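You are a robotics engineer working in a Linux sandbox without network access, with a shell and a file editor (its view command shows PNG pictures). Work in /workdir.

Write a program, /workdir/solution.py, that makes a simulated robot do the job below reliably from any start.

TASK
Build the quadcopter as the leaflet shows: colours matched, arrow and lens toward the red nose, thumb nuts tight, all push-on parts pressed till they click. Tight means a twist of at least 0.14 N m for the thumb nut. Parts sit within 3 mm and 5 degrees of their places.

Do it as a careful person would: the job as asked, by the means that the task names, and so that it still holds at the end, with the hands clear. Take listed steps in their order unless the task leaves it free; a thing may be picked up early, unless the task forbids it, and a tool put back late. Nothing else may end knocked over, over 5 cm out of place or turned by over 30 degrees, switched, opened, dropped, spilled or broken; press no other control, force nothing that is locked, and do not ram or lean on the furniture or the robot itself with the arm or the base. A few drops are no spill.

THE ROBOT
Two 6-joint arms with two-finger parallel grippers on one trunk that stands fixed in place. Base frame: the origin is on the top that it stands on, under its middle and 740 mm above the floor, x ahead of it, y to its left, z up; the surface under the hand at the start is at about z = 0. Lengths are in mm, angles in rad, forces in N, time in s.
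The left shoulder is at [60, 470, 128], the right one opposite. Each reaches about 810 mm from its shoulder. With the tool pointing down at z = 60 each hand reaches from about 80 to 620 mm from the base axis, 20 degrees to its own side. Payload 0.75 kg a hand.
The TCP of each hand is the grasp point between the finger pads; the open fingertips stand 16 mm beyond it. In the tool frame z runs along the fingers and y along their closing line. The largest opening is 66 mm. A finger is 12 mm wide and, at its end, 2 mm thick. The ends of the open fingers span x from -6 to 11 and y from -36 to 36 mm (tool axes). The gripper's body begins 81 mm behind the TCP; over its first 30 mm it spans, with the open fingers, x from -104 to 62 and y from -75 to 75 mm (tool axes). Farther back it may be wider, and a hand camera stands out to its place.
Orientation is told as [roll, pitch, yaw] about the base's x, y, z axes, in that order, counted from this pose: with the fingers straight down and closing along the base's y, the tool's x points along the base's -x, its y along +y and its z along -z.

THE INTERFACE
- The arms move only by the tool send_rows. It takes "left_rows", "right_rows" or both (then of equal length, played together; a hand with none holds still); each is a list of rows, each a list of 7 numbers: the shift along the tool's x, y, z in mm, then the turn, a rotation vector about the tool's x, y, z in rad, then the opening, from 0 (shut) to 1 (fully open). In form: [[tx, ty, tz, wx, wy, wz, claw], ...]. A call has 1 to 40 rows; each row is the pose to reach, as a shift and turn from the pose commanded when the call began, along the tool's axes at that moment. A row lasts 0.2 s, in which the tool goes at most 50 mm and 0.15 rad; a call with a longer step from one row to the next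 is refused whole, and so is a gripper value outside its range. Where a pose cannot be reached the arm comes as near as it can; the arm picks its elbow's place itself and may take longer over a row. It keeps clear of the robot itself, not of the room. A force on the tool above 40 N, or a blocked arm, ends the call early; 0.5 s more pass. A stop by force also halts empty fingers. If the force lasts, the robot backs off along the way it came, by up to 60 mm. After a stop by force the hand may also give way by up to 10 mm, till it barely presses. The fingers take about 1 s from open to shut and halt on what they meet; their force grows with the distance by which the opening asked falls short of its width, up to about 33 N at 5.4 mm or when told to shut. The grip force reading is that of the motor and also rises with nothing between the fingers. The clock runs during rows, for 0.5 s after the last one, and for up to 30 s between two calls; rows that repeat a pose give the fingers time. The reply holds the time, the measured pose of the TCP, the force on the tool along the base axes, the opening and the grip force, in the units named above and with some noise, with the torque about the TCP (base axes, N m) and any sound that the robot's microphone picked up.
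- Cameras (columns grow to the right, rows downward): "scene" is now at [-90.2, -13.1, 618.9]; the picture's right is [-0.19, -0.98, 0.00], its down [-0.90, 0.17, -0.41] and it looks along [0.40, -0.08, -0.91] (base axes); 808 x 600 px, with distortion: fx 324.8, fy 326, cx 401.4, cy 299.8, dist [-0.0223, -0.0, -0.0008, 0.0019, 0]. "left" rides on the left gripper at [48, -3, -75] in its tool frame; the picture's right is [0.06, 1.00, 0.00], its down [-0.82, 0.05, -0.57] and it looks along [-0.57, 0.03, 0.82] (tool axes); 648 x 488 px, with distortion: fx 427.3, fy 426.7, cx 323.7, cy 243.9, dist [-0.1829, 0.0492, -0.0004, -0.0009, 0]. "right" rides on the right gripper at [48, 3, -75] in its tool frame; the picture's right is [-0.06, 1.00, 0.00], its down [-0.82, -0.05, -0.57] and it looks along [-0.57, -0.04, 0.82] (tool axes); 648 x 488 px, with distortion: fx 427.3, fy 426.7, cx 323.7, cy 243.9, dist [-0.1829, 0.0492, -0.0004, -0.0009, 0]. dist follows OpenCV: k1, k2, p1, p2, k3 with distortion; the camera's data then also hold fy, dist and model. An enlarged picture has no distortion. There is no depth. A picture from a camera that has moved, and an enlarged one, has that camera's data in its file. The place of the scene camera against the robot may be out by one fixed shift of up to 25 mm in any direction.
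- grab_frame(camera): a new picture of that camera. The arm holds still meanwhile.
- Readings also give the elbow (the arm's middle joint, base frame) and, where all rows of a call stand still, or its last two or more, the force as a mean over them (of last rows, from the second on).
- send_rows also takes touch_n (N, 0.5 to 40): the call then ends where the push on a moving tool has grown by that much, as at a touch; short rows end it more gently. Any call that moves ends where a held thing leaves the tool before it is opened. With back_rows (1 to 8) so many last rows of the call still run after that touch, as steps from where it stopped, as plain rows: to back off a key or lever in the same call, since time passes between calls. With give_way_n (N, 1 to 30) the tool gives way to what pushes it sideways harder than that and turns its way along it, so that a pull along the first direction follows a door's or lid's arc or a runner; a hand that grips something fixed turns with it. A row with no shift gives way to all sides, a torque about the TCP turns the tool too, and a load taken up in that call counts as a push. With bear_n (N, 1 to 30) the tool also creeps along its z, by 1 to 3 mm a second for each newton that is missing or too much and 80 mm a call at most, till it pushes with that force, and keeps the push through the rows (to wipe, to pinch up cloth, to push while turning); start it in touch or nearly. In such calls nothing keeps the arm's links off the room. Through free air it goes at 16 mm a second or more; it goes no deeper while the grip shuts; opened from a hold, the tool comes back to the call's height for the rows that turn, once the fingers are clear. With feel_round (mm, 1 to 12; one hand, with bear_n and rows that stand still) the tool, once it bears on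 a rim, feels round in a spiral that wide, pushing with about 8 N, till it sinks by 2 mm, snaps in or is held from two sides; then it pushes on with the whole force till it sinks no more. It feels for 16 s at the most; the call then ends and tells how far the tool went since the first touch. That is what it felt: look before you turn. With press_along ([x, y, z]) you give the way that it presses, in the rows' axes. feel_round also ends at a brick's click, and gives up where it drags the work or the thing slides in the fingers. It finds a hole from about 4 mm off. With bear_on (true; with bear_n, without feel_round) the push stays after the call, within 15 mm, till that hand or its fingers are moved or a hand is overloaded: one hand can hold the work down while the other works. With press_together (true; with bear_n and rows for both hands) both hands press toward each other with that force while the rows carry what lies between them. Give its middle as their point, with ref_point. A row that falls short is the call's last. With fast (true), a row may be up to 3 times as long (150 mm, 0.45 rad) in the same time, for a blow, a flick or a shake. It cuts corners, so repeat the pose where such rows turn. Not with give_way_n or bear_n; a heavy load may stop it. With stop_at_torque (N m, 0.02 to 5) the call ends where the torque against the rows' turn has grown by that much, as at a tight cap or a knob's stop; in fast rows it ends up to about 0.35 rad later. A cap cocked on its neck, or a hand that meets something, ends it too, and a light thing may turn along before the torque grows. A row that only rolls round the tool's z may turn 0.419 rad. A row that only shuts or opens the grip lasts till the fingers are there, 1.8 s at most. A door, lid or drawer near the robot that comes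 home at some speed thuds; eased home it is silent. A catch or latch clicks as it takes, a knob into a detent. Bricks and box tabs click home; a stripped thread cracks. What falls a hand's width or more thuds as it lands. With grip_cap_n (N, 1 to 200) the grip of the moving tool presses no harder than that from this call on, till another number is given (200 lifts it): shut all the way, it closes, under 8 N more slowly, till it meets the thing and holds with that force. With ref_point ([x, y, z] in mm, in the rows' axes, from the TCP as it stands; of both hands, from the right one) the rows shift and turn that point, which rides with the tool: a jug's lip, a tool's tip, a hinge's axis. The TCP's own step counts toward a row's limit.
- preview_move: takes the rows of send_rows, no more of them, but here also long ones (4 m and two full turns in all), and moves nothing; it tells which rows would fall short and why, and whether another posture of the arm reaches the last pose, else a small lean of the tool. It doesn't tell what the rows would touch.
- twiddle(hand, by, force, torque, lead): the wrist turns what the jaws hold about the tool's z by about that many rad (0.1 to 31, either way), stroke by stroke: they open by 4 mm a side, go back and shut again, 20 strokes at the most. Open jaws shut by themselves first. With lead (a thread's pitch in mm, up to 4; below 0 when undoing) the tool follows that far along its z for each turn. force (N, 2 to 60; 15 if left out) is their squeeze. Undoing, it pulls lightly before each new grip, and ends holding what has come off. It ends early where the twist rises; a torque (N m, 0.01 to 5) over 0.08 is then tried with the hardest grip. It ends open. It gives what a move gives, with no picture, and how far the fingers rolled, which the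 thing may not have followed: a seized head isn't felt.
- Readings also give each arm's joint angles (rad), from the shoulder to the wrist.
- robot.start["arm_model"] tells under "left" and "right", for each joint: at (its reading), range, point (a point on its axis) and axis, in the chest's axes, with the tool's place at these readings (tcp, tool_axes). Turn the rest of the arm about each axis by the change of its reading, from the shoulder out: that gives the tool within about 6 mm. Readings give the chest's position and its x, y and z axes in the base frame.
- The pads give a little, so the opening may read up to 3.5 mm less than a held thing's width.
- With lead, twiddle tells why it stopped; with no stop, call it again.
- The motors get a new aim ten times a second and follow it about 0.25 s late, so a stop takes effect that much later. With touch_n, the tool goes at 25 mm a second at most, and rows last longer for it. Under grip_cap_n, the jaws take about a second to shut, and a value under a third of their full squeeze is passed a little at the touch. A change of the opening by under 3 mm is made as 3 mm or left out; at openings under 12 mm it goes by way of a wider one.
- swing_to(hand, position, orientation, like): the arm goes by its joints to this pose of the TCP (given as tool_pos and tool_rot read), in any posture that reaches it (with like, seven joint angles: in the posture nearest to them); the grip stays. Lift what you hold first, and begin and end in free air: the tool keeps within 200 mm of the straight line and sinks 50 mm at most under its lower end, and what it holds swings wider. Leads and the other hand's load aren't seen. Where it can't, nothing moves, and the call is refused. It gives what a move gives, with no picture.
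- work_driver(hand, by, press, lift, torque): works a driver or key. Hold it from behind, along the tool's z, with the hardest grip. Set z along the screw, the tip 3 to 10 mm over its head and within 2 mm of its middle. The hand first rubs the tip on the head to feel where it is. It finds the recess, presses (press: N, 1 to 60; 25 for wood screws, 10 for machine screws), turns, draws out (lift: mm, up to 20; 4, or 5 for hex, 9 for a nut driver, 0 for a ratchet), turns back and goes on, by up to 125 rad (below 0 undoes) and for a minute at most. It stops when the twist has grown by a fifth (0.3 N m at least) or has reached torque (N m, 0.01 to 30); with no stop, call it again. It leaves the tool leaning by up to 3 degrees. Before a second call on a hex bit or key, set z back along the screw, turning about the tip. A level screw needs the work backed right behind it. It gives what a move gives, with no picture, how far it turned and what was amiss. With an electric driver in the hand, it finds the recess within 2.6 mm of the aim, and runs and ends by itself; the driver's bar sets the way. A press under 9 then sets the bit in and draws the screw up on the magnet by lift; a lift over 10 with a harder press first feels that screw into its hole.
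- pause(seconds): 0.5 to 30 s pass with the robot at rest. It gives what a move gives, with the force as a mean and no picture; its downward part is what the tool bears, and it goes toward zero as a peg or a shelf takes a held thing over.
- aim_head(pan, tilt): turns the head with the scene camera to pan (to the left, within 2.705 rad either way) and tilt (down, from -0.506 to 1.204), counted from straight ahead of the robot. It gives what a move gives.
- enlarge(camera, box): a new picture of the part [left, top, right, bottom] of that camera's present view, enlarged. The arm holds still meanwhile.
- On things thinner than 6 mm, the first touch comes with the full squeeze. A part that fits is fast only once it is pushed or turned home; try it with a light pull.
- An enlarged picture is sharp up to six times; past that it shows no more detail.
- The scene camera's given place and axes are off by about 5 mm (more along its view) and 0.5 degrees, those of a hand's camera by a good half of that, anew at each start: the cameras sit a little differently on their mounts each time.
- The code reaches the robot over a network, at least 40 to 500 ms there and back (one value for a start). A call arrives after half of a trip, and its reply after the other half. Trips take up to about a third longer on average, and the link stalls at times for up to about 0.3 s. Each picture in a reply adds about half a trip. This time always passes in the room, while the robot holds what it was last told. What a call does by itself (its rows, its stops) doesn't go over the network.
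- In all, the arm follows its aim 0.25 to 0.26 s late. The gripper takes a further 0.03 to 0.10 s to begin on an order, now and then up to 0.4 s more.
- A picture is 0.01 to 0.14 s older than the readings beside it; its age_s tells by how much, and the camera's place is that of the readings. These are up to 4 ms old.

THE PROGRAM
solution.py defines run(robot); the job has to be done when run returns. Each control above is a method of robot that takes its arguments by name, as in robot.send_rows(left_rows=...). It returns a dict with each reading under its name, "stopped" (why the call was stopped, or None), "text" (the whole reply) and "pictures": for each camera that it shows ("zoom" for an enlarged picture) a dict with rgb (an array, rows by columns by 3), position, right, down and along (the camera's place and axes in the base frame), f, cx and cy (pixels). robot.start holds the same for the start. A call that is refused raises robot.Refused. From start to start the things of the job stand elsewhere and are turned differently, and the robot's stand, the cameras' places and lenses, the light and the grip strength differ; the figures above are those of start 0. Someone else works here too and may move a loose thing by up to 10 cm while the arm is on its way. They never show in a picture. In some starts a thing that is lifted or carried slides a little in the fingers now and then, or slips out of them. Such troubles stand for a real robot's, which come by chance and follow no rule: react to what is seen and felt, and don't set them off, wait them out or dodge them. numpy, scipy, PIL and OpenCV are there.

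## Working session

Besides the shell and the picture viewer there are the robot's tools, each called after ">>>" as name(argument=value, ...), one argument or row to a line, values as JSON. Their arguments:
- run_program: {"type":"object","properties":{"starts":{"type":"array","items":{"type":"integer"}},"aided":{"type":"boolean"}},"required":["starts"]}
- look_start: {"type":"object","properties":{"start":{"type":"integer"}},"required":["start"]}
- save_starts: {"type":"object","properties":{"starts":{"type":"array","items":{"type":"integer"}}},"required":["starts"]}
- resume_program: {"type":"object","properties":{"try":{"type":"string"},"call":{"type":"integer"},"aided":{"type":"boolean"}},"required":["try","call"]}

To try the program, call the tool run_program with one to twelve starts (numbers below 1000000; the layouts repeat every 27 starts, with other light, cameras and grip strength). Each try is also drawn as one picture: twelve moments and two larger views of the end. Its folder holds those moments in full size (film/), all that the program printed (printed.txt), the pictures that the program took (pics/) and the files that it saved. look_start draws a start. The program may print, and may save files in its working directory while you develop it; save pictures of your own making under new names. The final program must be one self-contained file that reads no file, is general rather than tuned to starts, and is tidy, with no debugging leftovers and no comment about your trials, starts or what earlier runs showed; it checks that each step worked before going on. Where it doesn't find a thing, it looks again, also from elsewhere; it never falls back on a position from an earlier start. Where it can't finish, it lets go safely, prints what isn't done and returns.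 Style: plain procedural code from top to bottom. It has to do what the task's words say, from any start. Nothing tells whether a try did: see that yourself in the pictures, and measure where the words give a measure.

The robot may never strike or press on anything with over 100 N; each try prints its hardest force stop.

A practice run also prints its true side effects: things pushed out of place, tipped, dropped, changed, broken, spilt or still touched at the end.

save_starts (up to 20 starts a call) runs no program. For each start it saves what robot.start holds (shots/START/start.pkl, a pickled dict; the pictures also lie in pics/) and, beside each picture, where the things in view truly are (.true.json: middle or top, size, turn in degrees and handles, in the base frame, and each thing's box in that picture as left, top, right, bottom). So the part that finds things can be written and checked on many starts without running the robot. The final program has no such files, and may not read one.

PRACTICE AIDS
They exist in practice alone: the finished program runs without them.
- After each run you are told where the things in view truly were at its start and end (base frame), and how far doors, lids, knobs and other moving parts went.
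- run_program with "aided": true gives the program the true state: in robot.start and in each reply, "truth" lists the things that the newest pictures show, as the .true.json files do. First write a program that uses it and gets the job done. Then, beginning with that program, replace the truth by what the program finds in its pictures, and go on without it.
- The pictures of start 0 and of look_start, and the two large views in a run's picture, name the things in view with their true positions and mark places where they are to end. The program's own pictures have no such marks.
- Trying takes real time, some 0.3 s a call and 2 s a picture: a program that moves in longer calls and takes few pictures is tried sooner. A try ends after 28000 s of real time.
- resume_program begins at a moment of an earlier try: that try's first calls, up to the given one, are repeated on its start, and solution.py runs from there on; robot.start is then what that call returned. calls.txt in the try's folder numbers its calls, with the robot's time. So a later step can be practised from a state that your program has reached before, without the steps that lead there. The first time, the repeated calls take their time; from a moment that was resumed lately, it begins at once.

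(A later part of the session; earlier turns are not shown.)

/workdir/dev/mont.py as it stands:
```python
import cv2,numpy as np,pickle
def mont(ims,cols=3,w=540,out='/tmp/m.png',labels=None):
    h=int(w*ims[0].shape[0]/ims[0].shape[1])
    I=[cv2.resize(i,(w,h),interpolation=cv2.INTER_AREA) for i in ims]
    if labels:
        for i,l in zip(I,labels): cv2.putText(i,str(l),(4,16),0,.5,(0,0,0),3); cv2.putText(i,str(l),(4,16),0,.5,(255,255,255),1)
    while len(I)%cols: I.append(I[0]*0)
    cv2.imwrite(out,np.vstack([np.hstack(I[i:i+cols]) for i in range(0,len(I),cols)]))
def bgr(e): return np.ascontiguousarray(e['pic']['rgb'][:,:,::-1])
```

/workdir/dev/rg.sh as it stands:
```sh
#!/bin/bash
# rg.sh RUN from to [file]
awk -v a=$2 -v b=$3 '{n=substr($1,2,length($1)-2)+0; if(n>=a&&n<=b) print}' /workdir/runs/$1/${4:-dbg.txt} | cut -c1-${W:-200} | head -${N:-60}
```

>>> run_program(
  starts=[85,86,87,88,89,90,91,92,93,94,95,96],
)

```text
start 85: the program ran to its end; ended at 279 s after 160 calls; force stops 0; side effects: none; picture: runs/056_start85/film.png
truly, at the start (base frame, mm): drone body middle [435.0, -99.0, 15.0], turned -33.0 degrees; motor arm middle [153.0, 71.0, 19.0], turned 100.0 degrees; motor arm middle [245.0, 214.0, 19.0], turned 88.0 degrees; motor arm middle [308.0, 98.0, 19.0], turned 87.0 degrees; motor arm middle [347.0, 314.0, 19.0], turned 68.0 degrees; top deck middle [432.0, 123.0, 7.0], turned 148.0 degrees; flight controller middle [314.0, -174.0, 7.0], turned 61.0 degrees; canopy middle [472.0, -307.0, 12.0], turned -77.0 degrees; battery pack middle [198.0, -320.0, 13.0], turned 73.0 degrees; drone camera middle [317.0, -434.0, 11.0], turned -8.0 degrees; antenna middle [585.0, 270.0, 8.0], turned 155.0 degrees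; propeller middle [199.0, -132.0, 9.0], turned 30.0 degrees; propeller middle [543.0, -314.0, 9.0], turned 115.0 degrees; propeller middle [278.0, -38.0, 9.0], turned 97.0 degrees; propeller middle [466.0, -533.0, 9.0], turned 3.0 degrees; thumb nut middle [249.0, 46.0, 7.0], turned -25.0 degrees
truly, at the end (base frame, mm): drone body middle [435.0, -99.0, 15.0], turned -33.0 degrees; motor arm middle [108.0, 196.0, 19.0], turned -1.0 degrees; motor arm middle [245.0, 214.0, 19.0], turned 88.0 degrees; motor arm middle [358.0, 75.0, 12.0], turned 75.0 degrees; motor arm middle [347.0, 314.0, 19.0], turned 68.0 degrees; top deck middle [432.0, 123.0, 7.0], turned 148.0 degrees; flight controller middle [314.0, -174.0, 7.0], turned 61.0 degrees; canopy middle [472.0, -307.0, 12.0], turned -77.0 degrees; battery pack middle [198.0, -320.0, 13.0], turned 73.0 degrees; drone camera middle [317.0, -434.0, 11.0], turned -8.0 degrees; antenna middle [585.0, 270.0, 8.0], turned 155.0 degrees; propeller middle [199.0, -132.0, 9.0], turned 30.0 degrees; propeller middle [543.0, -314.0, 9.0], turned 115.0 degrees; propeller middle [278.0, -38.0, 9.0], turned 97.0 degrees; propeller middle [466.0, -533.0, 9.0], turned 3.0 degrees; thumb nut middle [249.0, 46.0, 7.0], turned -25.0 degrees
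arm: the orange arm slipped out of the fingers
arm: the fingers missed the orange arm
arm: the orange arm lies otherwise than it did
arm: the orange arm is not where it was
arm: the orange arm lies otherwise than it did
arm: the orange arm lies otherwise than it did
arm: the orange arm lies otherwise than it did
arm: the fingers missed the orange arm
arm: the orange arm is not where it was
Not done: arm, arm, arm, arm, deck, nut, nut, nut, nut, controller, canopy, battery, camera, antenna, propeller, propeller, propeller, propeller

start 86: the program ran to its end; ended at 1858 s after 1339 calls; force stops 0; side effects: none; picture: runs/056_start86/film.png
truly, at the start (base frame, mm): drone body middle [237.0, -91.0, 15.0], turned 45.0 degrees; motor arm middle [141.0, 107.0, 19.0], turned 118.0 degrees; motor arm middle [105.0, 271.0, 19.0], turned 51.0 degrees; motor arm middle [210.0, 221.0, 19.0], turned 93.0 degrees; motor arm middle [328.0, 345.0, 19.0], turned 123.0 degrees; top deck middle [396.0, 145.0, 7.0], turned 137.0 degrees; flight controller middle [400.0, -2.0, 7.0], turned -59.0 degrees; canopy middle [307.0, -502.0, 12.0], turned 0.0 degrees; battery pack middle [243.0, -403.0, 13.0], turned 128.0 degrees; drone camera middle [178.0, -398.0, 11.0], turned -6.0 degrees; propeller middle [429.0, -238.0, 9.0], turned -31.0 degrees; propeller middle [496.0, -340.0, 9.0], turned 105.0 degrees; propeller middle [215.0, -317.0, 9.0], turned 31.0 degrees; propeller middle [397.0, -128.0, 9.0], turned -151.0 degrees; thumb nut middle [335.0, -232.0, 7.0], turned -135.0 degrees; thumb nut middle [456.0, -475.0, 7.0], turned 42.0 degrees
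truly, at the end (base frame, mm): drone body middle [222.0, -32.0, 15.0], turned 1.0 degrees; motor arm middle [165.0, -73.0, 22.0], turned -134.0 degrees; motor arm middle [164.0, 41.0, 22.0], turned 136.0 degrees; motor arm middle [276.0, 44.0, 22.0], turned 48.0 degrees; motor arm middle [281.0, -69.0, 22.0], turned -41.0 degrees; top deck middle [221.0, 3.0, 24.0], turned 1.0 degrees; canopy middle [222.0, -15.0, 33.0], turned 91.0 degrees; battery pack middle [221.0, 35.0, 34.0], turned 2.0 degrees; drone camera middle [223.0, -65.0, 32.0], turned 1.0 degrees; antenna middle [220.0, 70.0, 44.0], turned 107.0 degrees; propeller middle [145.0, -94.0, 45.0], turned 166.0 degrees; propeller middle [303.0, -88.0, 45.0], turned 19.0 degrees; propeller middle [296.0, 65.0, 45.0], turned -133.0 degrees; propeller middle [143.0, 61.0, 45.0], turned -13.0 degrees; thumb nut middle [187.0, 18.0, 27.0], turned 46.0 degrees; thumb nut middle [188.0, -50.0, 27.0], turned 96.0 degrees
propeller: the purple propeller is not where it was
The quadcopter is built.

start 87: the program ran to its end; ended at 2222 s after 1626 calls; force stops 0; side effects: none; picture: runs/056_start87/film.png
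truly, at the start (base frame, mm): drone body middle [212.0, 16.0, 15.0], turned -85.0 degrees; motor arm middle [233.0, 154.0, 19.0], turned 109.0 degrees; motor arm middle [233.0, 271.0, 19.0], turned 72.0 degrees; motor arm middle [424.0, 152.0, 19.0], turned 57.0 degrees; motor arm middle [292.0, 193.0, 19.0], turned 87.0 degrees; top deck middle [462.0, 294.0, 7.0], turned -74.0 degrees; flight controller middle [370.0, 10.0, 7.0], turned 137.0 degrees; canopy middle [411.0, -189.0, 12.0], turned -28.0 degrees; battery pack middle [128.0, -91.0, 13.0], turned -59.0 degrees; drone camera middle [273.0, -497.0, 11.0], turned -66.0 degrees; propeller middle [215.0, -313.0, 9.0], turned 119.0 degrees; propeller middle [315.0, -305.0, 9.0], turned 63.0 degrees; propeller middle [423.0, -548.0, 9.0], turned -36.0 degrees; thumb nut middle [312.0, -43.0, 7.0], turned 44.0 degrees; thumb nut middle [462.0, -117.0, 7.0], turned 58.0 degrees; thumb nut middle [220.0, -414.0, 7.0], turned 112.0 degrees
truly, at the end (base frame, mm): drone body middle [205.0, -14.0, 15.0], turned -83.0 degrees; motor arm middle [286.0, -60.0, 22.0], turned -36.0 degrees; motor arm middle [173.0, -75.0, 22.0], turned -127.0 degrees; motor arm middle [158.0, 37.0, 22.0], turned 144.0 degrees; motor arm middle [272.0, 53.0, 22.0], turned 52.0 degrees; top deck middle [240.0, -10.0, 24.0], turned -83.0 degrees; canopy middle [223.0, -12.0, 33.0], turned 97.0 degrees; battery pack middle [272.0, -6.0, 34.0], turned 97.0 degrees; drone camera middle [173.0, -18.0, 32.0], turned -82.0 degrees; antenna middle [307.0, -1.0, 44.0], turned 125.0 degrees; propeller middle [134.0, 54.0, 45.0], turned -34.0 degrees; propeller middle [156.0, -99.0, 45.0], turned 144.0 degrees; propeller middle [310.0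, -77.0, 45.0], turned -35.0 degrees; propeller middle [290.0, 76.0, 45.0], turned 51.0 degrees; thumb nut middle [193.0, -49.0, 27.0], turned 27.0 degrees; thumb nut middle [260.0, -41.0, 27.0], turned -38.0 degrees
The quadcopter is built.

start 88: the program ran to its end; ended at 2914 s after 1721 calls; force stops 0; side effects: none; picture: runs/056_start88/film.png
truly, at the start (base frame, mm): drone body middle [172.0, 27.0, 15.0], turned 16.0 degrees; motor arm middle [223.0, 246.0, 19.0], turned 63.0 degrees; motor arm middle [250.0, 392.0, 19.0], turned 115.0 degrees; motor arm middle [377.0, 233.0, 19.0], turned 80.0 degrees; motor arm middle [320.0, 399.0, 19.0], turned 99.0 degrees; top deck middle [492.0, 420.0, 7.0], turned 10.0 degrees; flight controller middle [314.0, 143.0, 7.0], turned 159.0 degrees; canopy middle [259.0, -237.0, 12.0], turned -15.0 degrees; battery pack middle [116.0, -178.0, 13.0], turned 101.0 degrees; drone camera middle [457.0, -122.0, 11.0], turned -75.0 degrees; propeller middle [272.0, 6.0, 9.0], turned 100.0 degrees; propeller middle [645.0, -300.0, 9.0], turned 146.0 degrees; propeller middle [243.0, -348.0, 9.0], turned 21.0 degrees; propeller middle [381.0, -319.0, 9.0], turned -34.0 degrees; thumb nut middle [353.0, -10.0, 7.0], turned 145.0 degrees; thumb nut middle [463.0, -180.0, 7.0], turned 43.0 degrees
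truly, at the end (base frame, mm): drone body middle [242.0, 20.0, 15.0], turned 172.0 degrees; motor arm middle [305.0, 51.0, 22.0], turned 36.0 degrees; motor arm middle [287.0, -62.0, 22.0], turned -56.0 degrees; motor arm middle [175.0, -44.0, 22.0], turned -145.0 degrees; motor arm middle [191.0, 68.0, 22.0], turned 127.0 degrees; top deck middle [237.0, -14.0, 24.0], turned 171.0 degrees; canopy middle [240.0, 3.0, 33.0], turned -9.0 degrees; battery pack middle [232.0, -46.0, 34.0], turned 172.0 degrees; drone camera middle [247.0, 53.0, 32.0], turned 171.0 degrees; antenna middle [226.0, -81.0, 44.0], turned -127.0 degrees; propeller middle [151.0, -61.0, 45.0], turned -145.0 degrees; propeller middle [303.0, -86.0, 45.0], turned -55.0 degrees; propeller middle [329.0, 68.0, 45.0], turned -145.0 degrees; propeller middle [174.0, 91.0, 45.0], turned -82.0 degrees; thumb nut middle [211.0, 42.0, 27.0], turned -89.0 degrees; thumb nut middle [278.0, 32.0, 27.0], turned 178.0 degrees
arm: the orange arm slipped out of the fingers
arm: the orange arm is not where it was
arm: the fingers missed the orange arm
arm: the orange arm lies otherwise than it did
deck: the deck does not sit right
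deck: the deck is not to be seen on the table
The quadcopter is built.

start 89: the program ran to its end; ended at 2574 s after 1540 calls; force stops 0; side effects: none; picture: runs/056_start89/film.png
truly, at the start (base frame, mm): drone body middle [189.0, 25.0, 15.0], turned -93.0 degrees; motor arm middle [177.0, 257.0, 19.0], turned 84.0 degrees; motor arm middle [199.0, 407.0, 19.0], turned 98.0 degrees; motor arm middle [455.0, 222.0, 19.0], turned 50.0 degrees; motor arm middle [269.0, 420.0, 19.0], turned 99.0 degrees; top deck middle [525.0, 410.0, 7.0], turned -6.0 degrees; flight controller middle [474.0, 112.0, 7.0], turned -173.0 degrees; canopy middle [465.0, -127.0, 12.0], turned 131.0 degrees; battery pack middle [425.0, -448.0, 13.0], turned 92.0 degrees; drone camera middle [279.0, -310.0, 11.0], turned 38.0 degrees; antenna middle [258.0, 155.0, 8.0], turned -2.0 degrees; propeller middle [425.0, -37.0, 9.0], turned 130.0 degrees; propeller middle [215.0, -125.0, 9.0], turned 128.0 degrees; propeller middle [309.0, -218.0, 9.0], turned 119.0 degrees; propeller middle [398.0, -322.0, 9.0], turned -50.0 degrees; thumb nut middle [587.0, -278.0, 7.0], turned 103.0 degrees
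truly, at the end (base frame, mm): drone body middle [189.0, 5.0, 15.0], turned -89.0 degrees; motor arm middle [149.0, 62.0, 22.0], turned 134.0 degrees; motor arm middle [262.0, 64.0, 22.0], turned 48.0 degrees; motor arm middle [265.0, -51.0, 22.0], turned -43.0 degrees; motor arm middle [150.0, -52.0, 22.0], turned -135.0 degrees; top deck middle [225.0, 5.0, 24.0], turned -89.0 degrees; canopy middle [207.0, 5.0, 33.0], turned 1.0 degrees; battery pack middle [257.0, 5.0, 34.0], turned -90.0 degrees; drone camera middle [157.0, 4.0, 32.0], turned -89.0 degrees; antenna middle [130.0, 106.0, 8.0], turned 104.0 degrees; propeller middle [425.0, -37.0, 9.0], turned 130.0 degrees; propeller middle [165.0, -219.0, 9.0], turned 45.0 degrees; propeller middle [309.0, -218.0, 9.0], turned 119.0 degrees; propeller middle [398.0, -322.0, 9.0], turned -50.0 degrees; thumb nut middle [172.0, 38.0, 27.0], turned 61.0 degrees; thumb nut middle [173.0, -30.0, 27.0], turned -36.0 degrees
arm: the purple arm slipped out of the fingers
antenna: the antenna slipped out of the fingers
antenna: the antenna is not to be seen on the table
antenna: the antenna is not to be seen on the table
antenna: the antenna is not to be seen on the table
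antenna: the antenna is not to be seen on the table
antenna: the antenna is not to be seen on the table
antenna: the antenna is not to be seen on the table
antenna: the antenna is not to be seen on the table
antenna: the antenna is not to be seen on the table
Not done: antenna, propeller, propeller, propeller, propeller

start 90: the program ran to its end; ended at 2127 s after 1501 calls; force stops 0; side effects: none; picture: runs/056_start90/film.png
truly, at the start (base frame, mm): drone body middle [332.0, 91.0, 15.0], turned -95.0 degrees; motor arm middle [183.0, 265.0, 19.0], turned 109.0 degrees; motor arm middle [217.0, 373.0, 19.0], turned 87.0 degrees; motor arm middle [316.0, 237.0, 19.0], turned 104.0 degrees; motor arm middle [291.0, 392.0, 19.0], turned 85.0 degrees; top deck middle [424.0, 288.0, 7.0], turned -161.0 degrees; flight controller middle [373.0, -32.0, 7.0], turned 170.0 degrees; canopy middle [519.0, -396.0, 12.0], turned -75.0 degrees; battery pack middle [346.0, -321.0, 13.0], turned 126.0 degrees; drone camera middle [305.0, -104.0, 11.0], turned -120.0 degrees; antenna middle [107.0, 79.0, 8.0], turned -144.0 degrees; propeller middle [213.0, -282.0, 9.0], turned 80.0 degrees; propeller middle [427.0, -115.0, 9.0], turned -101.0 degrees; propeller middle [283.0, -422.0, 9.0], turned 77.0 degrees; propeller middle [493.0, -244.0, 9.0], turned -95.0 degrees; thumb nut middle [469.0, 95.0, 7.0], turned 38.0 degrees
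truly, at the end (base frame, mm): drone body middle [216.0, 44.0, 15.0], turned -162.0 degrees; motor arm middle [259.0, 100.0, 22.0], turned 62.0 degrees; motor arm middle [292.0, -11.0, 22.0], turned -29.0 degrees; motor arm middle [185.0, -44.0, 22.0], turned -116.0 degrees; motor arm middle [149.0, 64.0, 22.0], turned 154.0 degrees; top deck middle [226.0, 11.0, 24.0], turned -162.0 degrees; canopy middle [220.0, 27.0, 33.0], turned -162.0 degrees; battery pack middle [236.0, -20.0, 34.0], turned 18.0 degrees; drone camera middle [205.0, 75.0, 32.0], turned -162.0 degrees; antenna middle [246.0, -54.0, 44.0], turned -88.0 degrees; propeller middle [172.0, -71.0, 45.0], turned -25.0 degrees; propeller middle [123.0, 77.0, 45.0], turned -55.0 degrees; propeller middle [272.0, 125.0, 45.0], turned -87.0 degrees; propeller middle [317.0, -25.0, 45.0], turned 91.0 degrees; thumb nut middle [178.0, 49.0, 27.0], turned 154.0 degrees; thumb nut middle [243.0, 70.0, 27.0], turned -153.0 degrees
nut: the nut is not where it was
The quadcopter is built.

start 91: the program ran to its end; ended at 2028 s after 1486 calls; force stops 0; side effects: none; picture: runs/056_start91/film.png
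truly, at the start (base frame, mm): drone body middle [294.0, -59.0, 15.0], turned -9.0 degrees; motor arm middle [222.0, 131.0, 19.0], turned 109.0 degrees; motor arm middle [228.0, 254.0, 19.0], turned 115.0 degrees; motor arm middle [399.0, 94.0, 19.0], turned 101.0 degrees; motor arm middle [319.0, 315.0, 19.0], turned 110.0 degrees; top deck middle [455.0, 350.0, 7.0], turned -151.0 degrees; flight controller middle [48.0, -228.0, 7.0], turned 27.0 degrees; canopy middle [349.0, -578.0, 12.0], turned 22.0 degrees; battery pack middle [445.0, -190.0, 13.0], turned 7.0 degrees; drone camera middle [132.0, -312.0, 11.0], turned 47.0 degrees; antenna middle [182.0, 363.0, 8.0], turned 25.0 degrees; propeller middle [414.0, -86.0, 9.0], turned -155.0 degrees; propeller middle [485.0, -339.0, 9.0], turned -107.0 degrees; propeller middle [504.0, 46.0, 9.0], turned -89.0 degrees; propeller middle [219.0, -470.0, 9.0], turned 143.0 degrees; thumb nut middle [288.0, -258.0, 7.0], turned 178.0 degrees
truly, at the end (base frame, mm): drone body middle [243.0, -22.0, 15.0], turned 100.0 degrees; motor arm middle [159.0, 20.0, 22.0], turned 147.0 degrees; motor arm middle [178.0, -90.0, 22.0], turned -128.0 degrees; motor arm middle [292.0, -72.0, 22.0], turned -36.0 degrees; motor arm middle [272.0, 40.0, 22.0], turned 54.0 degrees; top deck middle [209.0, -28.0, 24.0], turned 100.0 degrees; canopy middle [226.0, -25.0, 33.0], turned 10.0 degrees; battery pack middle [177.0, -34.0, 34.0], turned -80.0 degrees; drone camera middle [276.0, -17.0, 32.0], turned 99.0 degrees; antenna middle [142.0, -40.0, 44.0], turned -139.0 degrees; propeller middle [135.0, 36.0, 45.0], turned -33.0 degrees; propeller middle [161.0, -113.0, 45.0], turned 142.0 degrees; propeller middle [316.0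, -89.0, 45.0], turned -97.0 degrees; propeller middle [289.0, 64.0, 45.0], turned 84.0 degrees; thumb nut middle [265.0, -53.0, 27.0], turned 114.0 degrees; thumb nut middle [253.0, 14.0, 27.0], turned 57.0 degrees
arm: the nut is not where it was
The quadcopter is built.

start 92: the program ran to its end; ended at 2472 s after 1578 calls; force stops 0; side effects: none; picture: runs/056_start92/film.png
truly, at the start (base frame, mm): drone body middle [330.0, 53.0, 15.0], turned -8.0 degrees; motor arm middle [252.0, 207.0, 19.0], turned 61.0 degrees; motor arm middle [261.0, 336.0, 19.0], turned 89.0 degrees; motor arm middle [321.0, 246.0, 19.0], turned 88.0 degrees; motor arm middle [308.0, 373.0, 19.0], turned 93.0 degrees; top deck middle [489.0, 295.0, 7.0], turned 94.0 degrees; flight controller middle [415.0, -397.0, 7.0], turned 18.0 degrees; canopy middle [326.0, -61.0, 12.0], turned -101.0 degrees; battery pack middle [408.0, -108.0, 13.0], turned -49.0 degrees; drone camera middle [217.0, -98.0, 11.0], turned -17.0 degrees; antenna middle [249.0, 508.0, 8.0], turned -33.0 degrees; propeller middle [288.0, -185.0, 9.0], turned 176.0 degrees; propeller middle [405.0, -287.0, 9.0], turned 45.0 degrees; propeller middle [547.0, -335.0, 9.0], turned -55.0 degrees; propeller middle [491.0, -454.0, 9.0], turned 61.0 degrees; thumb nut middle [202.0, 39.0, 7.0], turned 1.0 degrees
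truly, at the end (base frame, mm): drone body middle [248.0, 8.0, 15.0], turned 105.0 degrees; motor arm middle [161.0, 44.0, 22.0], turned 148.0 degrees; motor arm middle [271.0, 74.0, 22.0], turned 61.0 degrees; motor arm middle [302.0, -36.0, 22.0], turned -28.0 degrees; motor arm middle [190.0, -66.0, 22.0], turned -122.0 degrees; top deck middle [214.0, -2.0, 24.0], turned 105.0 degrees; canopy middle [231.0, 3.0, 33.0], turned -164.0 degrees; battery pack middle [183.0, -10.0, 34.0], turned -75.0 degrees; drone camera middle [280.0, 16.0, 32.0], turned 106.0 degrees; antenna middle [149.0, -20.0, 44.0], turned -165.0 degrees; propeller middle [137.0, 59.0, 45.0], turned 149.0 degrees; propeller middle [285.0, 99.0, 45.0], turned -150.0 degrees; propeller middle [328.0, -50.0, 45.0], turned -148.0 degrees; propeller middle [175.0, -91.0, 45.0], turned -31.0 degrees; thumb nut middle [255.0, 45.0, 27.0], turned 35.0 degrees; thumb nut middle [207.0, -39.0, 27.0], turned 110.0 degrees
battery: the battery is not where it was
The quadcopter is built.

start 93: the program ran to its end; ended at 1869 s after 1412 calls; force stops 0; side effects: none; picture: runs/056_start93/film.png
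truly, at the start (base frame, mm): drone body middle [298.0, -19.0, 15.0], turned -4.0 degrees; motor arm middle [231.0, 262.0, 19.0], turned 76.0 degrees; motor arm middle [261.0, 378.0, 19.0], turned 95.0 degrees; motor arm middle [342.0, 220.0, 19.0], turned 108.0 degrees; motor arm middle [348.0, 383.0, 19.0], turned 83.0 degrees; top deck middle [481.0, 304.0, 7.0], turned -84.0 degrees; flight controller middle [270.0, 177.0, 7.0], turned 121.0 degrees; canopy middle [450.0, -213.0, 12.0], turned -56.0 degrees; battery pack middle [158.0, -308.0, 13.0], turned 179.0 degrees; drone camera middle [281.0, -277.0, 11.0], turned 120.0 degrees; antenna middle [297.0, 482.0, 8.0], turned 162.0 degrees; propeller middle [418.0, 14.0, 9.0], turned -106.0 degrees; propeller middle [415.0, -367.0, 9.0], turned 177.0 degrees; propeller middle [321.0, -147.0, 9.0], turned -49.0 degrees; propeller middle [510.0, -373.0, 9.0], turned 66.0 degrees; thumb nut middle [499.0, -100.0, 7.0], turned 71.0 degrees
truly, at the end (base frame, mm): drone body middle [212.0, 12.0, 15.0], turned -178.0 degrees; motor arm middle [267.0, 55.0, 22.0], turned 47.0 degrees; motor arm middle [271.0, -60.0, 22.0], turned -45.0 degrees; motor arm middle [158.0, -65.0, 22.0], turned -131.0 degrees; motor arm middle [153.0, 50.0, 22.0], turned 137.0 degrees; top deck middle [213.0, -22.0, 24.0], turned -178.0 degrees; canopy middle [212.0, -5.0, 33.0], turned 2.0 degrees; battery pack middle [214.0, -55.0, 34.0], turned -178.0 degrees; drone camera middle [210.0, 46.0, 32.0], turned -178.0 degrees; antenna middle [216.0, -90.0, 44.0], turned 106.0 degrees; propeller middle [287.0, 77.0, 45.0], turned 18.0 degrees; propeller middle [132.0, 70.0, 45.0], turned 136.0 degrees; propeller middle [139.0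, -86.0, 45.0], turned 108.0 degrees; propeller middle [291.0, -81.0, 45.0], turned -44.0 degrees; thumb nut middle [245.0, 30.0, 27.0], turned -75.0 degrees; thumb nut middle [177.0, 27.0, 27.0], turned -52.0 degrees
arm: the orange propeller is not where it was
The quadcopter is built.

start 94: the program ran to its end; ended at 2177 s after 1366 calls; force stops 0; side effects: none; picture: runs/056_start94/film.png
truly, at the start (base frame, mm): drone body middle [148.0, -54.0, 15.0], turned 143.0 degrees; motor arm middle [196.0, 131.0, 19.0], turned 76.0 degrees; motor arm middle [164.0, 292.0, 19.0], turned 99.0 degrees; motor arm middle [300.0, 155.0, 19.0], turned 86.0 degrees; motor arm middle [216.0, 246.0, 19.0], turned 88.0 degrees; top deck middle [438.0, 161.0, 7.0], turned 40.0 degrees; flight controller middle [430.0, 9.0, 7.0], turned 19.0 degrees; canopy middle [370.0, -164.0, 12.0], turned -56.0 degrees; battery pack middle [516.0, -478.0, 13.0], turned 41.0 degrees; drone camera middle [298.0, -397.0, 11.0], turned 116.0 degrees; antenna middle [313.0, 335.0, 8.0], turned -38.0 degrees; propeller middle [385.0, -282.0, 9.0], turned 7.0 degrees; propeller middle [407.0, -377.0, 9.0], turned 167.0 degrees; propeller middle [364.0, 1.0, 9.0], turned 111.0 degrees; propeller middle [227.0, -451.0, 9.0], turned 81.0 degrees; thumb nut middle [510.0, 6.0, 7.0], turned 20.0 degrees
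truly, at the end (base frame, mm): drone body middle [236.0, -37.0, 15.0], turned 7.0 degrees; motor arm middle [284.0, 45.0, 22.0], turned 54.0 degrees; motor arm middle [172.0, 32.0, 22.0], turned 139.0 degrees; motor arm middle [184.0, -83.0, 22.0], turned -129.0 degrees; motor arm middle [298.0, -69.0, 22.0], turned -36.0 degrees; top deck middle [232.0, -2.0, 24.0], turned 7.0 degrees; canopy middle [234.0, -20.0, 33.0], turned 6.0 degrees; battery pack middle [228.0, 30.0, 34.0], turned -173.0 degrees; drone camera middle [240.0, -70.0, 32.0], turned 7.0 degrees; antenna middle [224.0, 65.0, 44.0], turned 97.0 degrees; propeller middle [166.0, -105.0, 45.0], turned 50.0 degrees; propeller middle [322.0, -86.0, 45.0], turned -6.0 degrees; propeller middle [301.0, 68.0, 45.0], turned 84.0 degrees; propeller middle [150.0, 51.0, 45.0], turned -10.0 degrees; thumb nut middle [204.0, -58.0, 27.0], turned -85.0 degrees; thumb nut middle [264.0, 18.0, 27.0], turned 106.0 degrees
The quadcopter is built.

start 95: the program ran to its end; ended at 2244 s after 1432 calls; force stops 0; side effects: none; picture: runs/056_start95/film.png
truly, at the start (base frame, mm): drone body middle [304.0, -41.0, 15.0], turned 10.0 degrees; motor arm middle [167.0, 207.0, 19.0], turned 99.0 degrees; motor arm middle [168.0, 342.0, 19.0], turned 53.0 degrees; motor arm middle [326.0, 216.0, 19.0], turned 117.0 degrees; motor arm middle [270.0, 377.0, 19.0], turned 88.0 degrees; top deck middle [389.0, 378.0, 7.0], turned -8.0 degrees; flight controller middle [154.0, 124.0, 7.0], turned -131.0 degrees; canopy middle [135.0, 31.0, 12.0], turned 179.0 degrees; battery pack middle [144.0, -222.0, 13.0], turned -87.0 degrees; drone camera middle [487.0, -179.0, 11.0], turned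 125.0 degrees; antenna middle [281.0, 454.0, 8.0], turned 98.0 degrees; propeller middle [146.0, -87.0, 9.0], turned -113.0 degrees; propeller middle [272.0, -244.0, 9.0], turned 33.0 degrees; propeller middle [445.0, -5.0, 9.0], turned -141.0 degrees; propeller middle [647.0, -303.0, 9.0], turned 49.0 degrees; thumb nut middle [488.0, 151.0, 7.0], turned 155.0 degrees
truly, at the end (base frame, mm): drone body middle [213.0, 34.0, 15.0], turned -177.0 degrees; motor arm middle [268.0, 77.0, 22.0], turned 47.0 degrees; motor arm middle [272.0, -38.0, 22.0], turned -43.0 degrees; motor arm middle [160.0, -43.0, 22.0], turned -131.0 degrees; motor arm middle [153.0, 71.0, 22.0], turned 138.0 degrees; top deck middle [214.0, -1.0, 24.0], turned -178.0 degrees; canopy middle [213.0, 16.0, 33.0], turned 93.0 degrees; battery pack middle [215.0, -33.0, 34.0], turned 2.0 degrees; drone camera middle [211.0, 67.0, 32.0], turned -177.0 degrees; antenna middle [216.0, -68.0, 44.0], turned 95.0 degrees; propeller middle [141.0, -65.0, 45.0], turned 50.0 degrees; propeller middle [132.0, 90.0, 45.0], turned -41.0 degrees; propeller middle [288.0, 99.0, 45.0], turned -133.0 degrees; propeller middle [293.0, -58.0, 45.0], turned -14.0 degrees; thumb nut middle [178.0, 49.0, 27.0], turned -94.0 degrees; thumb nut middle [246.0, 52.0, 27.0], turned 114.0 degrees
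antenna: the antenna is not where it was
The quadcopter is built.

start 96: the program ran to its end; ended at 2540 s after 1474 calls; force stops 0; side effects: none; picture: runs/056_start96/film.png
truly, at the start (base frame, mm): drone body middle [131.0, -94.0, 15.0], turned -109.0 degrees; motor arm middle [202.0, 263.0, 19.0], turned 126.0 degrees; motor arm middle [220.0, 380.0, 19.0], turned 71.0 degrees; motor arm middle [293.0, 241.0, 19.0], turned 101.0 degrees; motor arm middle [295.0, 400.0, 19.0], turned 86.0 degrees; top deck middle [460.0, 355.0, 7.0], turned -168.0 degrees; flight controller middle [256.0, 51.0, 7.0], turned 178.0 degrees; canopy middle [415.0, -113.0, 12.0], turned -41.0 degrees; battery pack middle [184.0, 13.0, 13.0], turned 128.0 degrees; drone camera middle [268.0, -105.0, 11.0], turned 64.0 degrees; antenna middle [130.0, 59.0, 8.0], turned 102.0 degrees; propeller middle [402.0, 1.0, 9.0], turned -180.0 degrees; propeller middle [322.0, -500.0, 9.0], turned -165.0 degrees; propeller middle [337.0, 116.0, 9.0], turned 30.0 degrees; propeller middle [262.0, -442.0, 9.0], turned -163.0 degrees; thumb nut middle [296.0, -205.0, 7.0], turned -8.0 degrees
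truly, at the end (base frame, mm): drone body middle [226.0, 20.0, 15.0], turned -172.0 degrees; motor arm middle [276.0, 68.0, 22.0], turned 54.0 degrees; motor arm middle [292.0, -47.0, 22.0], turned -39.0 degrees; motor arm middle [180.0, -61.0, 22.0], turned -128.0 degrees; motor arm middle [163.0, 51.0, 22.0], turned 144.0 degrees; top deck middle [231.0, -15.0, 24.0], turned -172.0 degrees; canopy middle [229.0, 3.0, 33.0], turned -172.0 degrees; battery pack middle [235.0, -47.0, 34.0], turned 8.0 degrees; drone camera middle [222.0, 53.0, 32.0], turned -172.0 degrees; antenna middle [240.0, -82.0, 44.0], turned -68.0 degrees; propeller middle [293.0, 91.0, 45.0], turned -125.0 degrees; propeller middle [139.0, 68.0, 45.0], turned -65.0 degrees; propeller middle [162.0, -84.0, 45.0], turned -99.0 degrees; propeller middle [314.0, -65.0, 45.0], turned 142.0 degrees; thumb nut middle [267.0, -26.0, 27.0], turned -27.0 degrees; thumb nut middle [257.0, 41.0, 27.0], turned -30.0 degrees
arm: the antenna lies otherwise than it did
arm: the antenna lies otherwise than it did
The quadcopter is built.
```

```bash
cd /workdir/dev; N=200 W=230 ./rg.sh 056_start85 25 160
```

```text
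[30] missing []
[30] CHECKPOINT survey cpu 12 real 83
[30] site [246.  15.] 0.0 7.0 80.35
[30] ===== carry orange arm 0.0 left [154.91  72.77  19.49] [ 77.51 200.  ]
[35]   match orange arm [(0.83, 100)]
[35]   observe orange arm 0.89 [ 1.34 -0.25  1.05  0.22 -0.07  0.2 ]
[35]   observe nut 0.75 [ 2.19 -2.67 -1.79 -1.23 -0.39  0.56]
[39]   observe orange arm 0.83 [-0.23  0.5   0.04  0.59  0.19  0.05]
[44] closed 16.7 33.3 [ 0.41  0.55 -0.07 -0.46 -0.17  0.03]
[47] grip orange arm q 0.85 1 change [-0.01 -0.09  0.04  0.05  0.22  0.47] open 16.7
[50] grip orange arm q 0.83 1 change [ 0.12  0.03  0.06 -0.18  0.11 -0.01] open 16.7
[60]   match orange arm [(0.78, 0)]
[60]   observe orange arm 0.81 [-0.38 -0.59  0.92 -0.33 -0.24 -0.02]
[60] ===== carry orange arm 0.0 left [311.24 100.6   19.39] [427.03 277.03]
[65]   match orange arm [(0.79, 87)]
[65]   observe orange arm 0.87 [-0.87  0.57 -0.56  0.94  0.04  0.01]
[65]   observe nut 0.71 [-0.52  0.55 -0.21 -0.21  0.13  1.72]
[69]   observe orange arm 0.88 [ 0.36  0.47 -0.21  0.79 -0.14  0.01]
[77] closed 16.7 33.4 [ 0.04 -1.16  1.13 -0.21 -0.1  -0.11]
[78] send_rows TEXT stopped in row 3 (left hand): the held thing left the tool; the commanded pose is now the measured one ['stopped in row 3 (left hand): the held thing left the tool; the commanded pose is now the measured one']
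[78]    STOP left [306.4, 85.3, 63.8] [0.002, -0.101, 1.526] [-0.9, 0.9, 0.1] [1.025, 0.483, 0.0, 1.44, -0.056, 1.304, 2.567] rows 3
[78] SETBACK arm 0 the orange arm slipped out of the fingers
[78] CHECKPOINT setback cpu 15 real 170
[86] ===== carry orange arm 0.1 left [300.26  84.84  11.78] [472.97 277.03]
[89]   match orange arm [(0.07, 97)]
[89]   match orange arm [(0.26, 84)]
[89]   match orange arm [(0.03, 111), (0.02, -171)]
[89]   observe orange arm 0.37 [ 0.31  0.62 -4.67  0.24  2.74  1.49]
[93]   observe orange arm 0.31 [-1.54  0.57 -0.34  0.08 -0.1  -0.12]
[101] closed 20.1 32.5 [ 0.56 -0.22  0.67  0.03  0.13  0.13]
[101] SETBACK arm 0 the fingers missed the orange arm
[101] CHECKPOINT setback cpu 18 real 210
[104] ===== carry orange arm 0.5 left [301.87  84.81  11.77] [472.97 277.03]
[108]   match orange arm [(0.18, 93)]
[108]   match orange arm [(0.17, 87)]
[108]   match orange arm [(0.13, 98), (0.04, 154)]
[108] SETBACK arm 0 the orange arm lies otherwise than it did
[108] CHECKPOINT setback cpu 19 real 228
[110] ===== carry orange arm 0.0 left [311.57  83.62  19.58] [427.03 277.03]
[113]   match orange arm [(0.22, 91)]
[113]   match orange arm [(0.19, 87)]
[113]   match orange arm [(0.02, 115), (0.01, 149), (0.01, 177)]
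[113]   observe orange arm 0.42 [-3.89  1.61  9.99  0.38 -0.57 -3.26]
[113] SETBACK arm 0 the orange arm is not where it was
[113] CHECKPOINT setback cpu 21 real 243
[119] ===== carry orange arm 3.5 left [305.2   84.02  19.56] [417.51 300.  ]
[124]   match orange arm [(0.13, 99)]
[124]   match orange arm [(0.2, 84)]
[124]   match orange arm [(0.01, 124)]
[124] SETBACK arm 0 the orange arm lies otherwise than it did
[124] CHECKPOINT setback cpu 24 real 273
[126] ===== carry orange arm 2.5 left [305.04  83.57  11.78] [417.51 300.  ]
[129]   match orange arm [(0.18, 93)]
[129]   match orange arm [(0.04, 60)]
[129]   match orange arm [(0.08, 113), (0.01, 168)]
[129] SETBACK arm 0 the orange arm lies otherwise than it did
[129] CHECKPOINT setback cpu 26 real 286
[131] ===== carry orange arm 3.7 left [310.78  84.01  19.58] [427.03 277.03]
[134]   match orange arm [(0.08, 98)]
[134]   match orange arm [(0.17, 87)]
[134]   match orange arm [(0.02, 118), (0.01, 158)]
[134] SETBACK arm 0 the orange arm lies otherwise than it did
[134] CHECKPOINT setback cpu 27 real 298
[136] ===== carry orange arm 3.7 left [306.44  81.55  11.71] [427.03 322.97]
[139]   match orange arm [(0.08, 100)]
[139]   match orange arm [(0.25, 87)]
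[139]   match orange arm [(0.02, 115), (0.02, -168)]
[139]   observe orange arm 0.37 [-0.45  3.13 -2.36  0.28  0.47  1.05]
[139]   observe nut 0.63 [ 1.66  0.1   2.29 -1.25 -1.05  1.07]
[143]   observe orange arm 0.32 [ 0.23  0.3  -1.46 -0.5  -0.04 -0.17]
[149] closed 0.0 25.5 [-0.62  0.36 -0.13  0.01  0.1   0.19]
[149] SETBACK arm 0 the fingers missed the orange arm
[149] CHECKPOINT setback cpu 28 real 319
[152] ===== carry orange arm 6.2 right [304.51  84.91  11.62] [317.51 200.  ]
[158]   match orange arm [(0.0, -158)]
[158]   match orange arm [(0.01, 53), (0.0, -163)]
[158]   match orange arm [(0.0, -34)]
[158] SETBACK arm 0 the orange arm is not where it was
[158] CHECKPOINT setback cpu 30 real 337
```

```bash
cd /workdir/dev; cat v.py; cat off.py; ls ../runs/056_start85 | tr '\n' ' '; grep -n "antenna" ../runs/056_start89/dbg.txt | head -20
```

```text
import sys,glob,cv2,numpy as np,os
# v.py RUN pat [pat...] : stack debug pictures
run=sorted(glob.glob(f'/workdir/runs/{sys.argv[1]}*'))[-1]
F=[f for p in sys.argv[2:] for f in sorted(glob.glob(f'{run}/d*{p}*.jpg'))]
I=[]
for f in F:
    a=cv2.imread(f)
    if a.shape[1]<1296: a=np.hstack([a,a*0])
    a=cv2.resize(a,None,fx=.7,fy=.7,interpolation=cv2.INTER_AREA) if len(F)>2 else a
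    cv2.putText(a,os.path.basename(f),(4,16),0,.55,(0,0,0),3); cv2.putText(a,os.path.basename(f),(4,16),0,.55,(255,255,255),1); I.append(a)
c=2 if len(I)>2 else 1
while len(I)%c: I.append(I[0]*0)
cv2.imwrite('/tmp/m.png',np.vstack([np.hstack(I[i:i+c]) for i in range(0,len(I),c)]))
import sys; sys.path.insert(0,"/workdir/dev")
import pickle,glob,time,json
exec(open('/workdir/dev/src.py').read()+open('/workdir/dev/dbg.py').read())
from mont import mont
np.set_printoptions(precision=2,suppress=True,linewidth=170)
def camT(p):
    T=np.eye(4); R=np.array([p['right'],p['down'],p['along']]).T; u,_,v=np.linalg.svd(R); T[:3,:3]=u@v; T[:3,3]=p['position']; return T
def toolT(r,h):
    T=np.eye(4); T[:3,:3]=Rotation.from_euler('xyz',r[h+'_tool_rot']).as_matrix()@np.diag([-1.,1,-1]); T[:3,3]=r[h+'_tool_pos']; return T
def draw(pic,solids,T,others=(),img=None,col=(255,255,0)):
    I=np.ascontiguousarray(np.clip(pic['rgb'],0,255).astype(np.uint8)[:,:,::-1]) if img is None else img
    r=outline(pic,solids,T,others,3)
    for q in to_pixels(pic,r['rays']): cv2.circle(I,(int(round(q[0]*4)),int(round(q[1]*4))),3,col,-1,cv2.LINE_AA,2)
    return I
NAMES={'drone body':'body','motor arm':'arm','top deck':'deck','flight controller':'controller','canopy':'canopy','battery pack':'battery','drone camera':'camera','antenna':'antenna','propeller':'propeller','thumb nut':'nut'}
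def truth_of(L):
    out=[]
    for e in L:
        for t in e['truth'] or []:
            if t['name'] in NAMES and not any(o['name']==t['name'] and np.hypot(*np.subtract(o['centre'],t['centre'])[:2])<3 for o in out): out.append(t)
    return out
def mounts(L):
    M={}
    for e in L[:2]:
        h=e['cam']; a=picture(e['pic']); a['gain']=white_balance(a['rgb']); N=inv(camT(e['pic']))@toolT(e['r'],h)
        T,q,n,_=fit([a],np.eye(4),fingers(66,'black'),N,[3,3,3,.004,.004,.004],(),(40,25,14,6,3)); M[h]=inv(T)
    return M
def shot_of(e,M):
    h=e['cam']; a=picture(e['pic']); a['gain']=white_balance(a['rgb']); tool=toolT(e['r'],h)
    F=fingers(e['r'][h+'_opening'])
    return dict(pics=[a],camera=tool@M[h],hidden=hidden_pixels(a,[(F,inv(M[h]))]),tool=tool,others=[(F,tool)])
PARTS=[new_part(k,c) for k,c,n in KIT]

def load(f):
    s,w=pickle.load(open(glob.glob('/workdir/runs/'+f)[0],'rb'))
    for p in s['pics']: p['rgb']=p['rgb'].astype(np.float32)
    return s,w
def say(*a): print(*[np.round(x, 2) if isinstance(x, (float, np.floating)) else x for x in a])
calls.txt ck0030_survey.pkl ck0078_setback.pkl ck0101_setback.pkl ck0108_setback.pkl ck0113_setback.pkl ck0124_setback.pkl ck0129_setback.pkl ck0134_setback.pkl ck0149_setback.pkl ck0158_setback.pkl d0005_lookout.jpg d0007_lookout.jpg d0009_lookout.jpg d0011_lookout.jpg d0013_lookout.jpg d0015_lookout.jpg d0020_lookout.jpg d0022_lookout.jpg d0024_lookout.jpg d0026_lookout.jpg d0028_lookout.jpg d0030_lookout.jpg d0035_look1.jpg d0039_look2.jpg d0047_held.jpg d0060_down.jpg d0065_look1.jpg d0069_look2.jpg d0086_lookout.jpg d0089_look1.jpg d0093_look2.jpg d0108_look1.jpg d0113_look1.jpg d0119_lookout.jpg d0124_look1.jpg d0129_look1.jpg d0134_look1.jpg d0139_look1.jpg d0143_look2.jpg d0158_look1.jpg dbg.txt film film.png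 moves.txt pics printed.txt s0089_tipped.pkl s0093_tipped2.pkl s0108_tipped.pkl s0113_tipped.pkl s0124_tipped.pkl s0129_tipped.pkl s0134_tipped.pkl s0139_tipped.pkl s0143_tipped2.pkl s0158_tipped.pkl solution.py 599:[1185] ===== carry antenna 0.2 left [261.47 154.07   7.72] [230. 160.]
600:[1189]   match antenna [(0.13, 6)]
601:[1189]   match antenna [(0.84, -1)]
602:[1189]   observe antenna 0.77 [ 0.87 -0.33  0.16  0.01 -1.24  0.19]
603:[1193]   observe antenna 0.74 [ 0.28 -0.1   0.28 -0.08 -1.05 -0.04]
605:[1204] grip antenna q 0.95 1 change [ 0.17  0.92 -0.67 -0.6  -1.52  0.73] open 12.3
608:[1205] SETBACK antenna None the antenna slipped out of the fingers
610:[1247] SETBACK antenna None the antenna is not to be seen on the table
612:[1286] SETBACK antenna None the antenna is not to be seen on the table
614:[1328] SETBACK antenna None the antenna is not to be seen on the table
616:[1370] SETBACK antenna None the antenna is not to be seen on the table
618:[1412] SETBACK antenna None the antenna is not to be seen on the table
620:[1454] SETBACK antenna None the antenna is not to be seen on the table
622:[1496] SETBACK antenna None the antenna is not to be seen on the table
624:[1538] SETBACK antenna None the antenna is not to be seen on the table
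```

```bash
cd /workdir/dev; python v.py 056_start85 0069 0086 0089 0093 0108 0143
```

```text
(no output)
```

View /tmp/m.png

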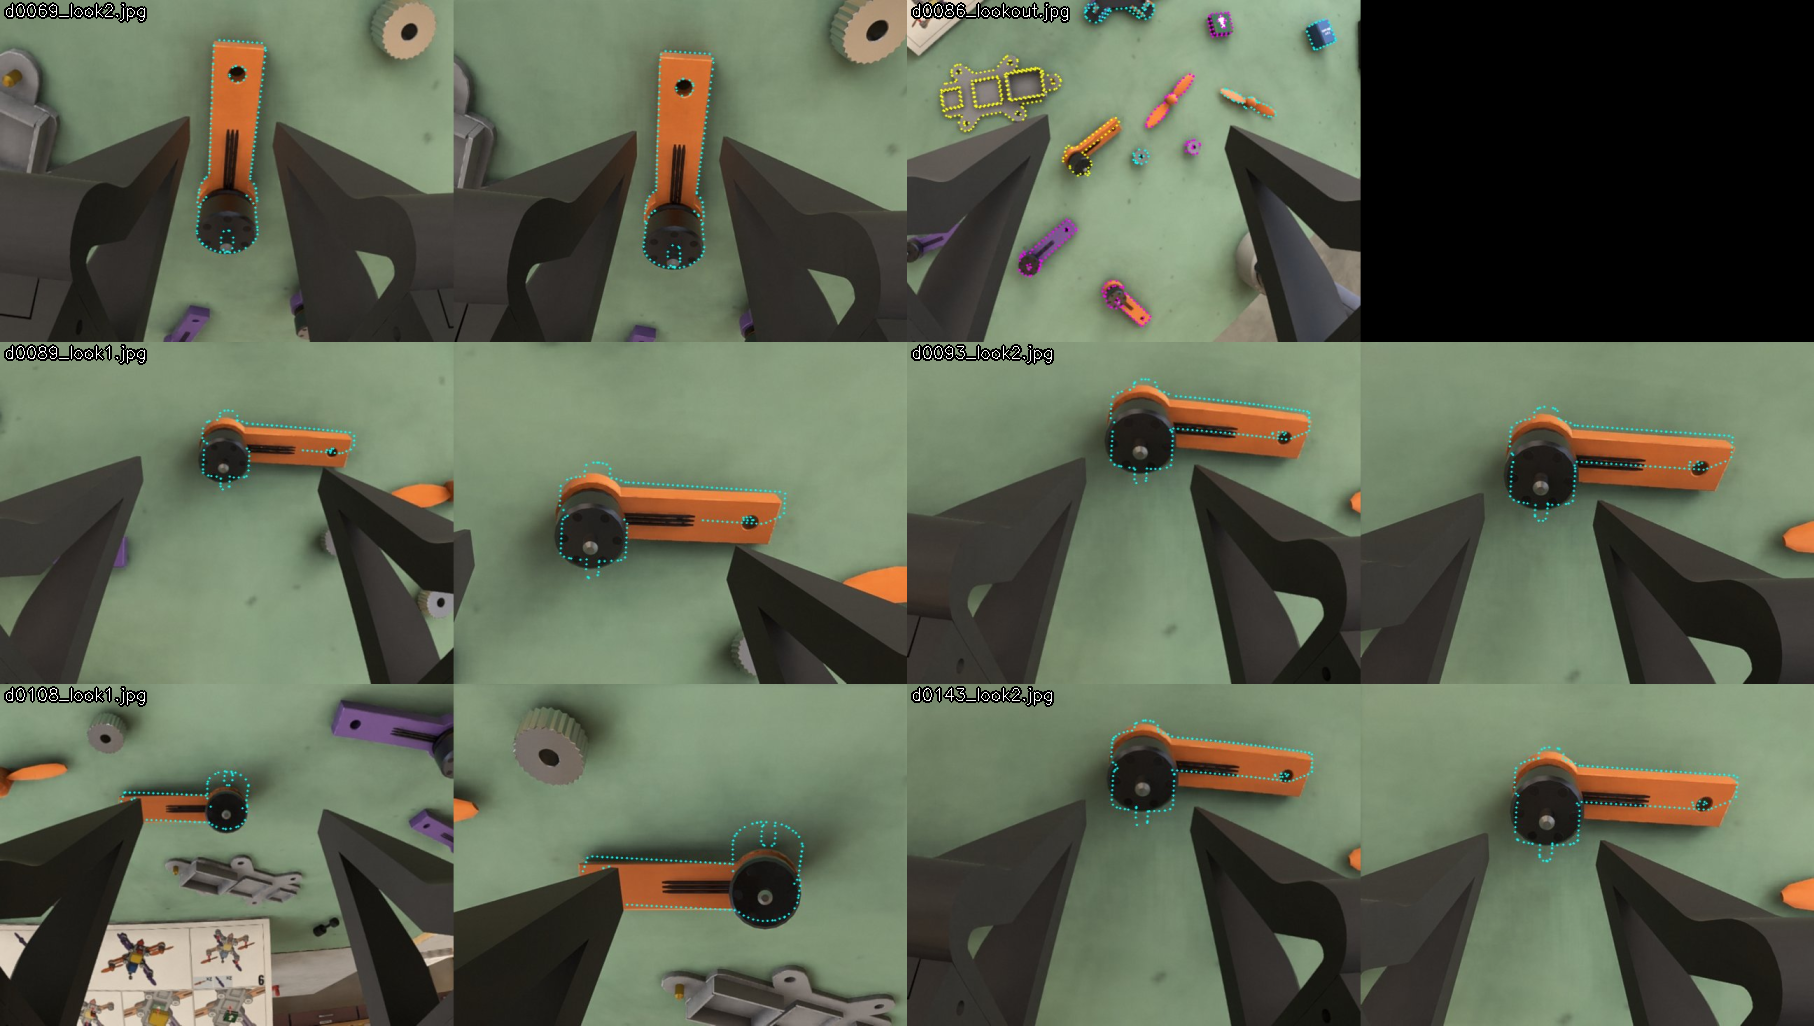

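```bash
cd /workdir/dev; N=30 ./rg.sh 056_start89 1200 1250;  N=30 ./rg.sh 056_start89 1200 1215 moves.txt; ls ../runs/056_start89 | grep -E "^d12[0-4]" | tr '\n' ' '; python v.py 056_start89 1204 121 122
```

```text
[1201] closed 12.3 32.7 [-0.36  0.73 -2.35  0.12 -0.01 -0.05]
[1204] grip antenna q 0.95 1 change [ 0.17  0.92 -0.67 -0.6  -1.52  0.73] open 12.3
[1205] send_rows TEXT stopped in row 5 (left hand): the held thing left the tool; the commanded pose is now the measured one ['stopped in row 5 (left hand): the held thing left the tool; the commanded
[1205]    STOP left [250.1, 195.1, 139.5] [0.126, 0.567, 0.061] [2.1, -2.0, 0.8] [0.778, 0.257, 0.0, 1.641, 0.323, 1.728, 0.773] rows 21
[1205] SETBACK antenna None the antenna slipped out of the fingers
[1205] CHECKPOINT setback cpu 90 real 1566
[1247] SETBACK antenna None the antenna is not to be seen on the table
[1247] CHECKPOINT setback cpu 94 real 1598
[1200] step_to steer l tip [278.48 152.67   7.79] dq [ 0. -5.  0. -2.  2. -2.] F [-8.7, 7.2, 1.2] T [-0.09, -0.34, 0.02] open 27.0
[1200]    miss [ 0.06  0.36 -2.18]
[1201] set_jaws pick l tip [278.89 152.27   7.96] dq [-0. -2. -2.  1. -0. -2.] F [-7.7, 6.5, 0.8] T [-0.2, -0.17, 0.1] open 12.3
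[1202] follow move_to l tip [278.45 153.    51.86] dq [1. 4. 0. 0. 3. 0.] F [-0.3, -0.9, -6.2] T [-0.18, -0.23, 0.08] open 12.3
[1205] follow travel l tip [241.39 193.81 130.83] dq [  421.   253.  -500. -1352.   496.  1315.] F [2.1, -2.0, 0.8] T [0.25, 0.11, -0.13] open 0.0
[1206] set_jaws recover l tip [241.39 193.81 130.83] dq [0. 0. 0. 0. 0. 0.] F [1.2, -0.9, 1.2] T [0.2, 0.09, -0.09] open 0.0
[1207] follow travel l tip [338.58 467.76 240.54] dq [  4.   8.   2. -10.  -1.   4.] F [8.2, 0.2, 5.4] T [-0.09, 0.33, 0.01] open 0.0
[1208] follow look_out l tip [267.19 263.97 264.76] dq [-11.  -1.   1.  10.   2.  -7.] F [4.4, -4.5, 6.1] T [0.27, 0.18, 0.04] open 65.9
[1209] follow look_out l tip [140.23 184.23 288.36] dq [ 3. -3.  6.  0. -2.  4.] F [1.1, -6.1, 4.9] T [0.29, -0.04, 0.05] open 65.9
[1211] follow look_out l tip [236.64  87.42 281.85] dq [-3. -3. 11.  6. -6. -9.] F [-4.4, 7.4, -4.4] T [0.26, 0.04, 0.02] open 65.9
[1213] follow look_out l tip [255.33 306.88 284.5 ] dq [-6.  7. -8. -2. -1. -5.] F [3.8, -3.4, 4.7] T [-0.15, -0.16, 0.0] open 65.9
[1215] follow park l tip [325.4  417.07 254.3 ] dq [ 8.  6. -1. -3.  5. 10.] F [-5.4, 0.0, -6.2] T [0.04, -0.34, -0.01] open 65.9
d1204_held.jpg d1210_lookout.jpg d1212_lookout.jpg d1214_lookout.jpg d1219_lookout.jpg d1224_lookout.jpg d1226_lookout.jpg d1231_lookout.jpg d1236_lookout.jpg d1241_lookout.jpg d1243_lookout.jpg d1245_lookout.jpg d1247_lookout.jpg 
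```

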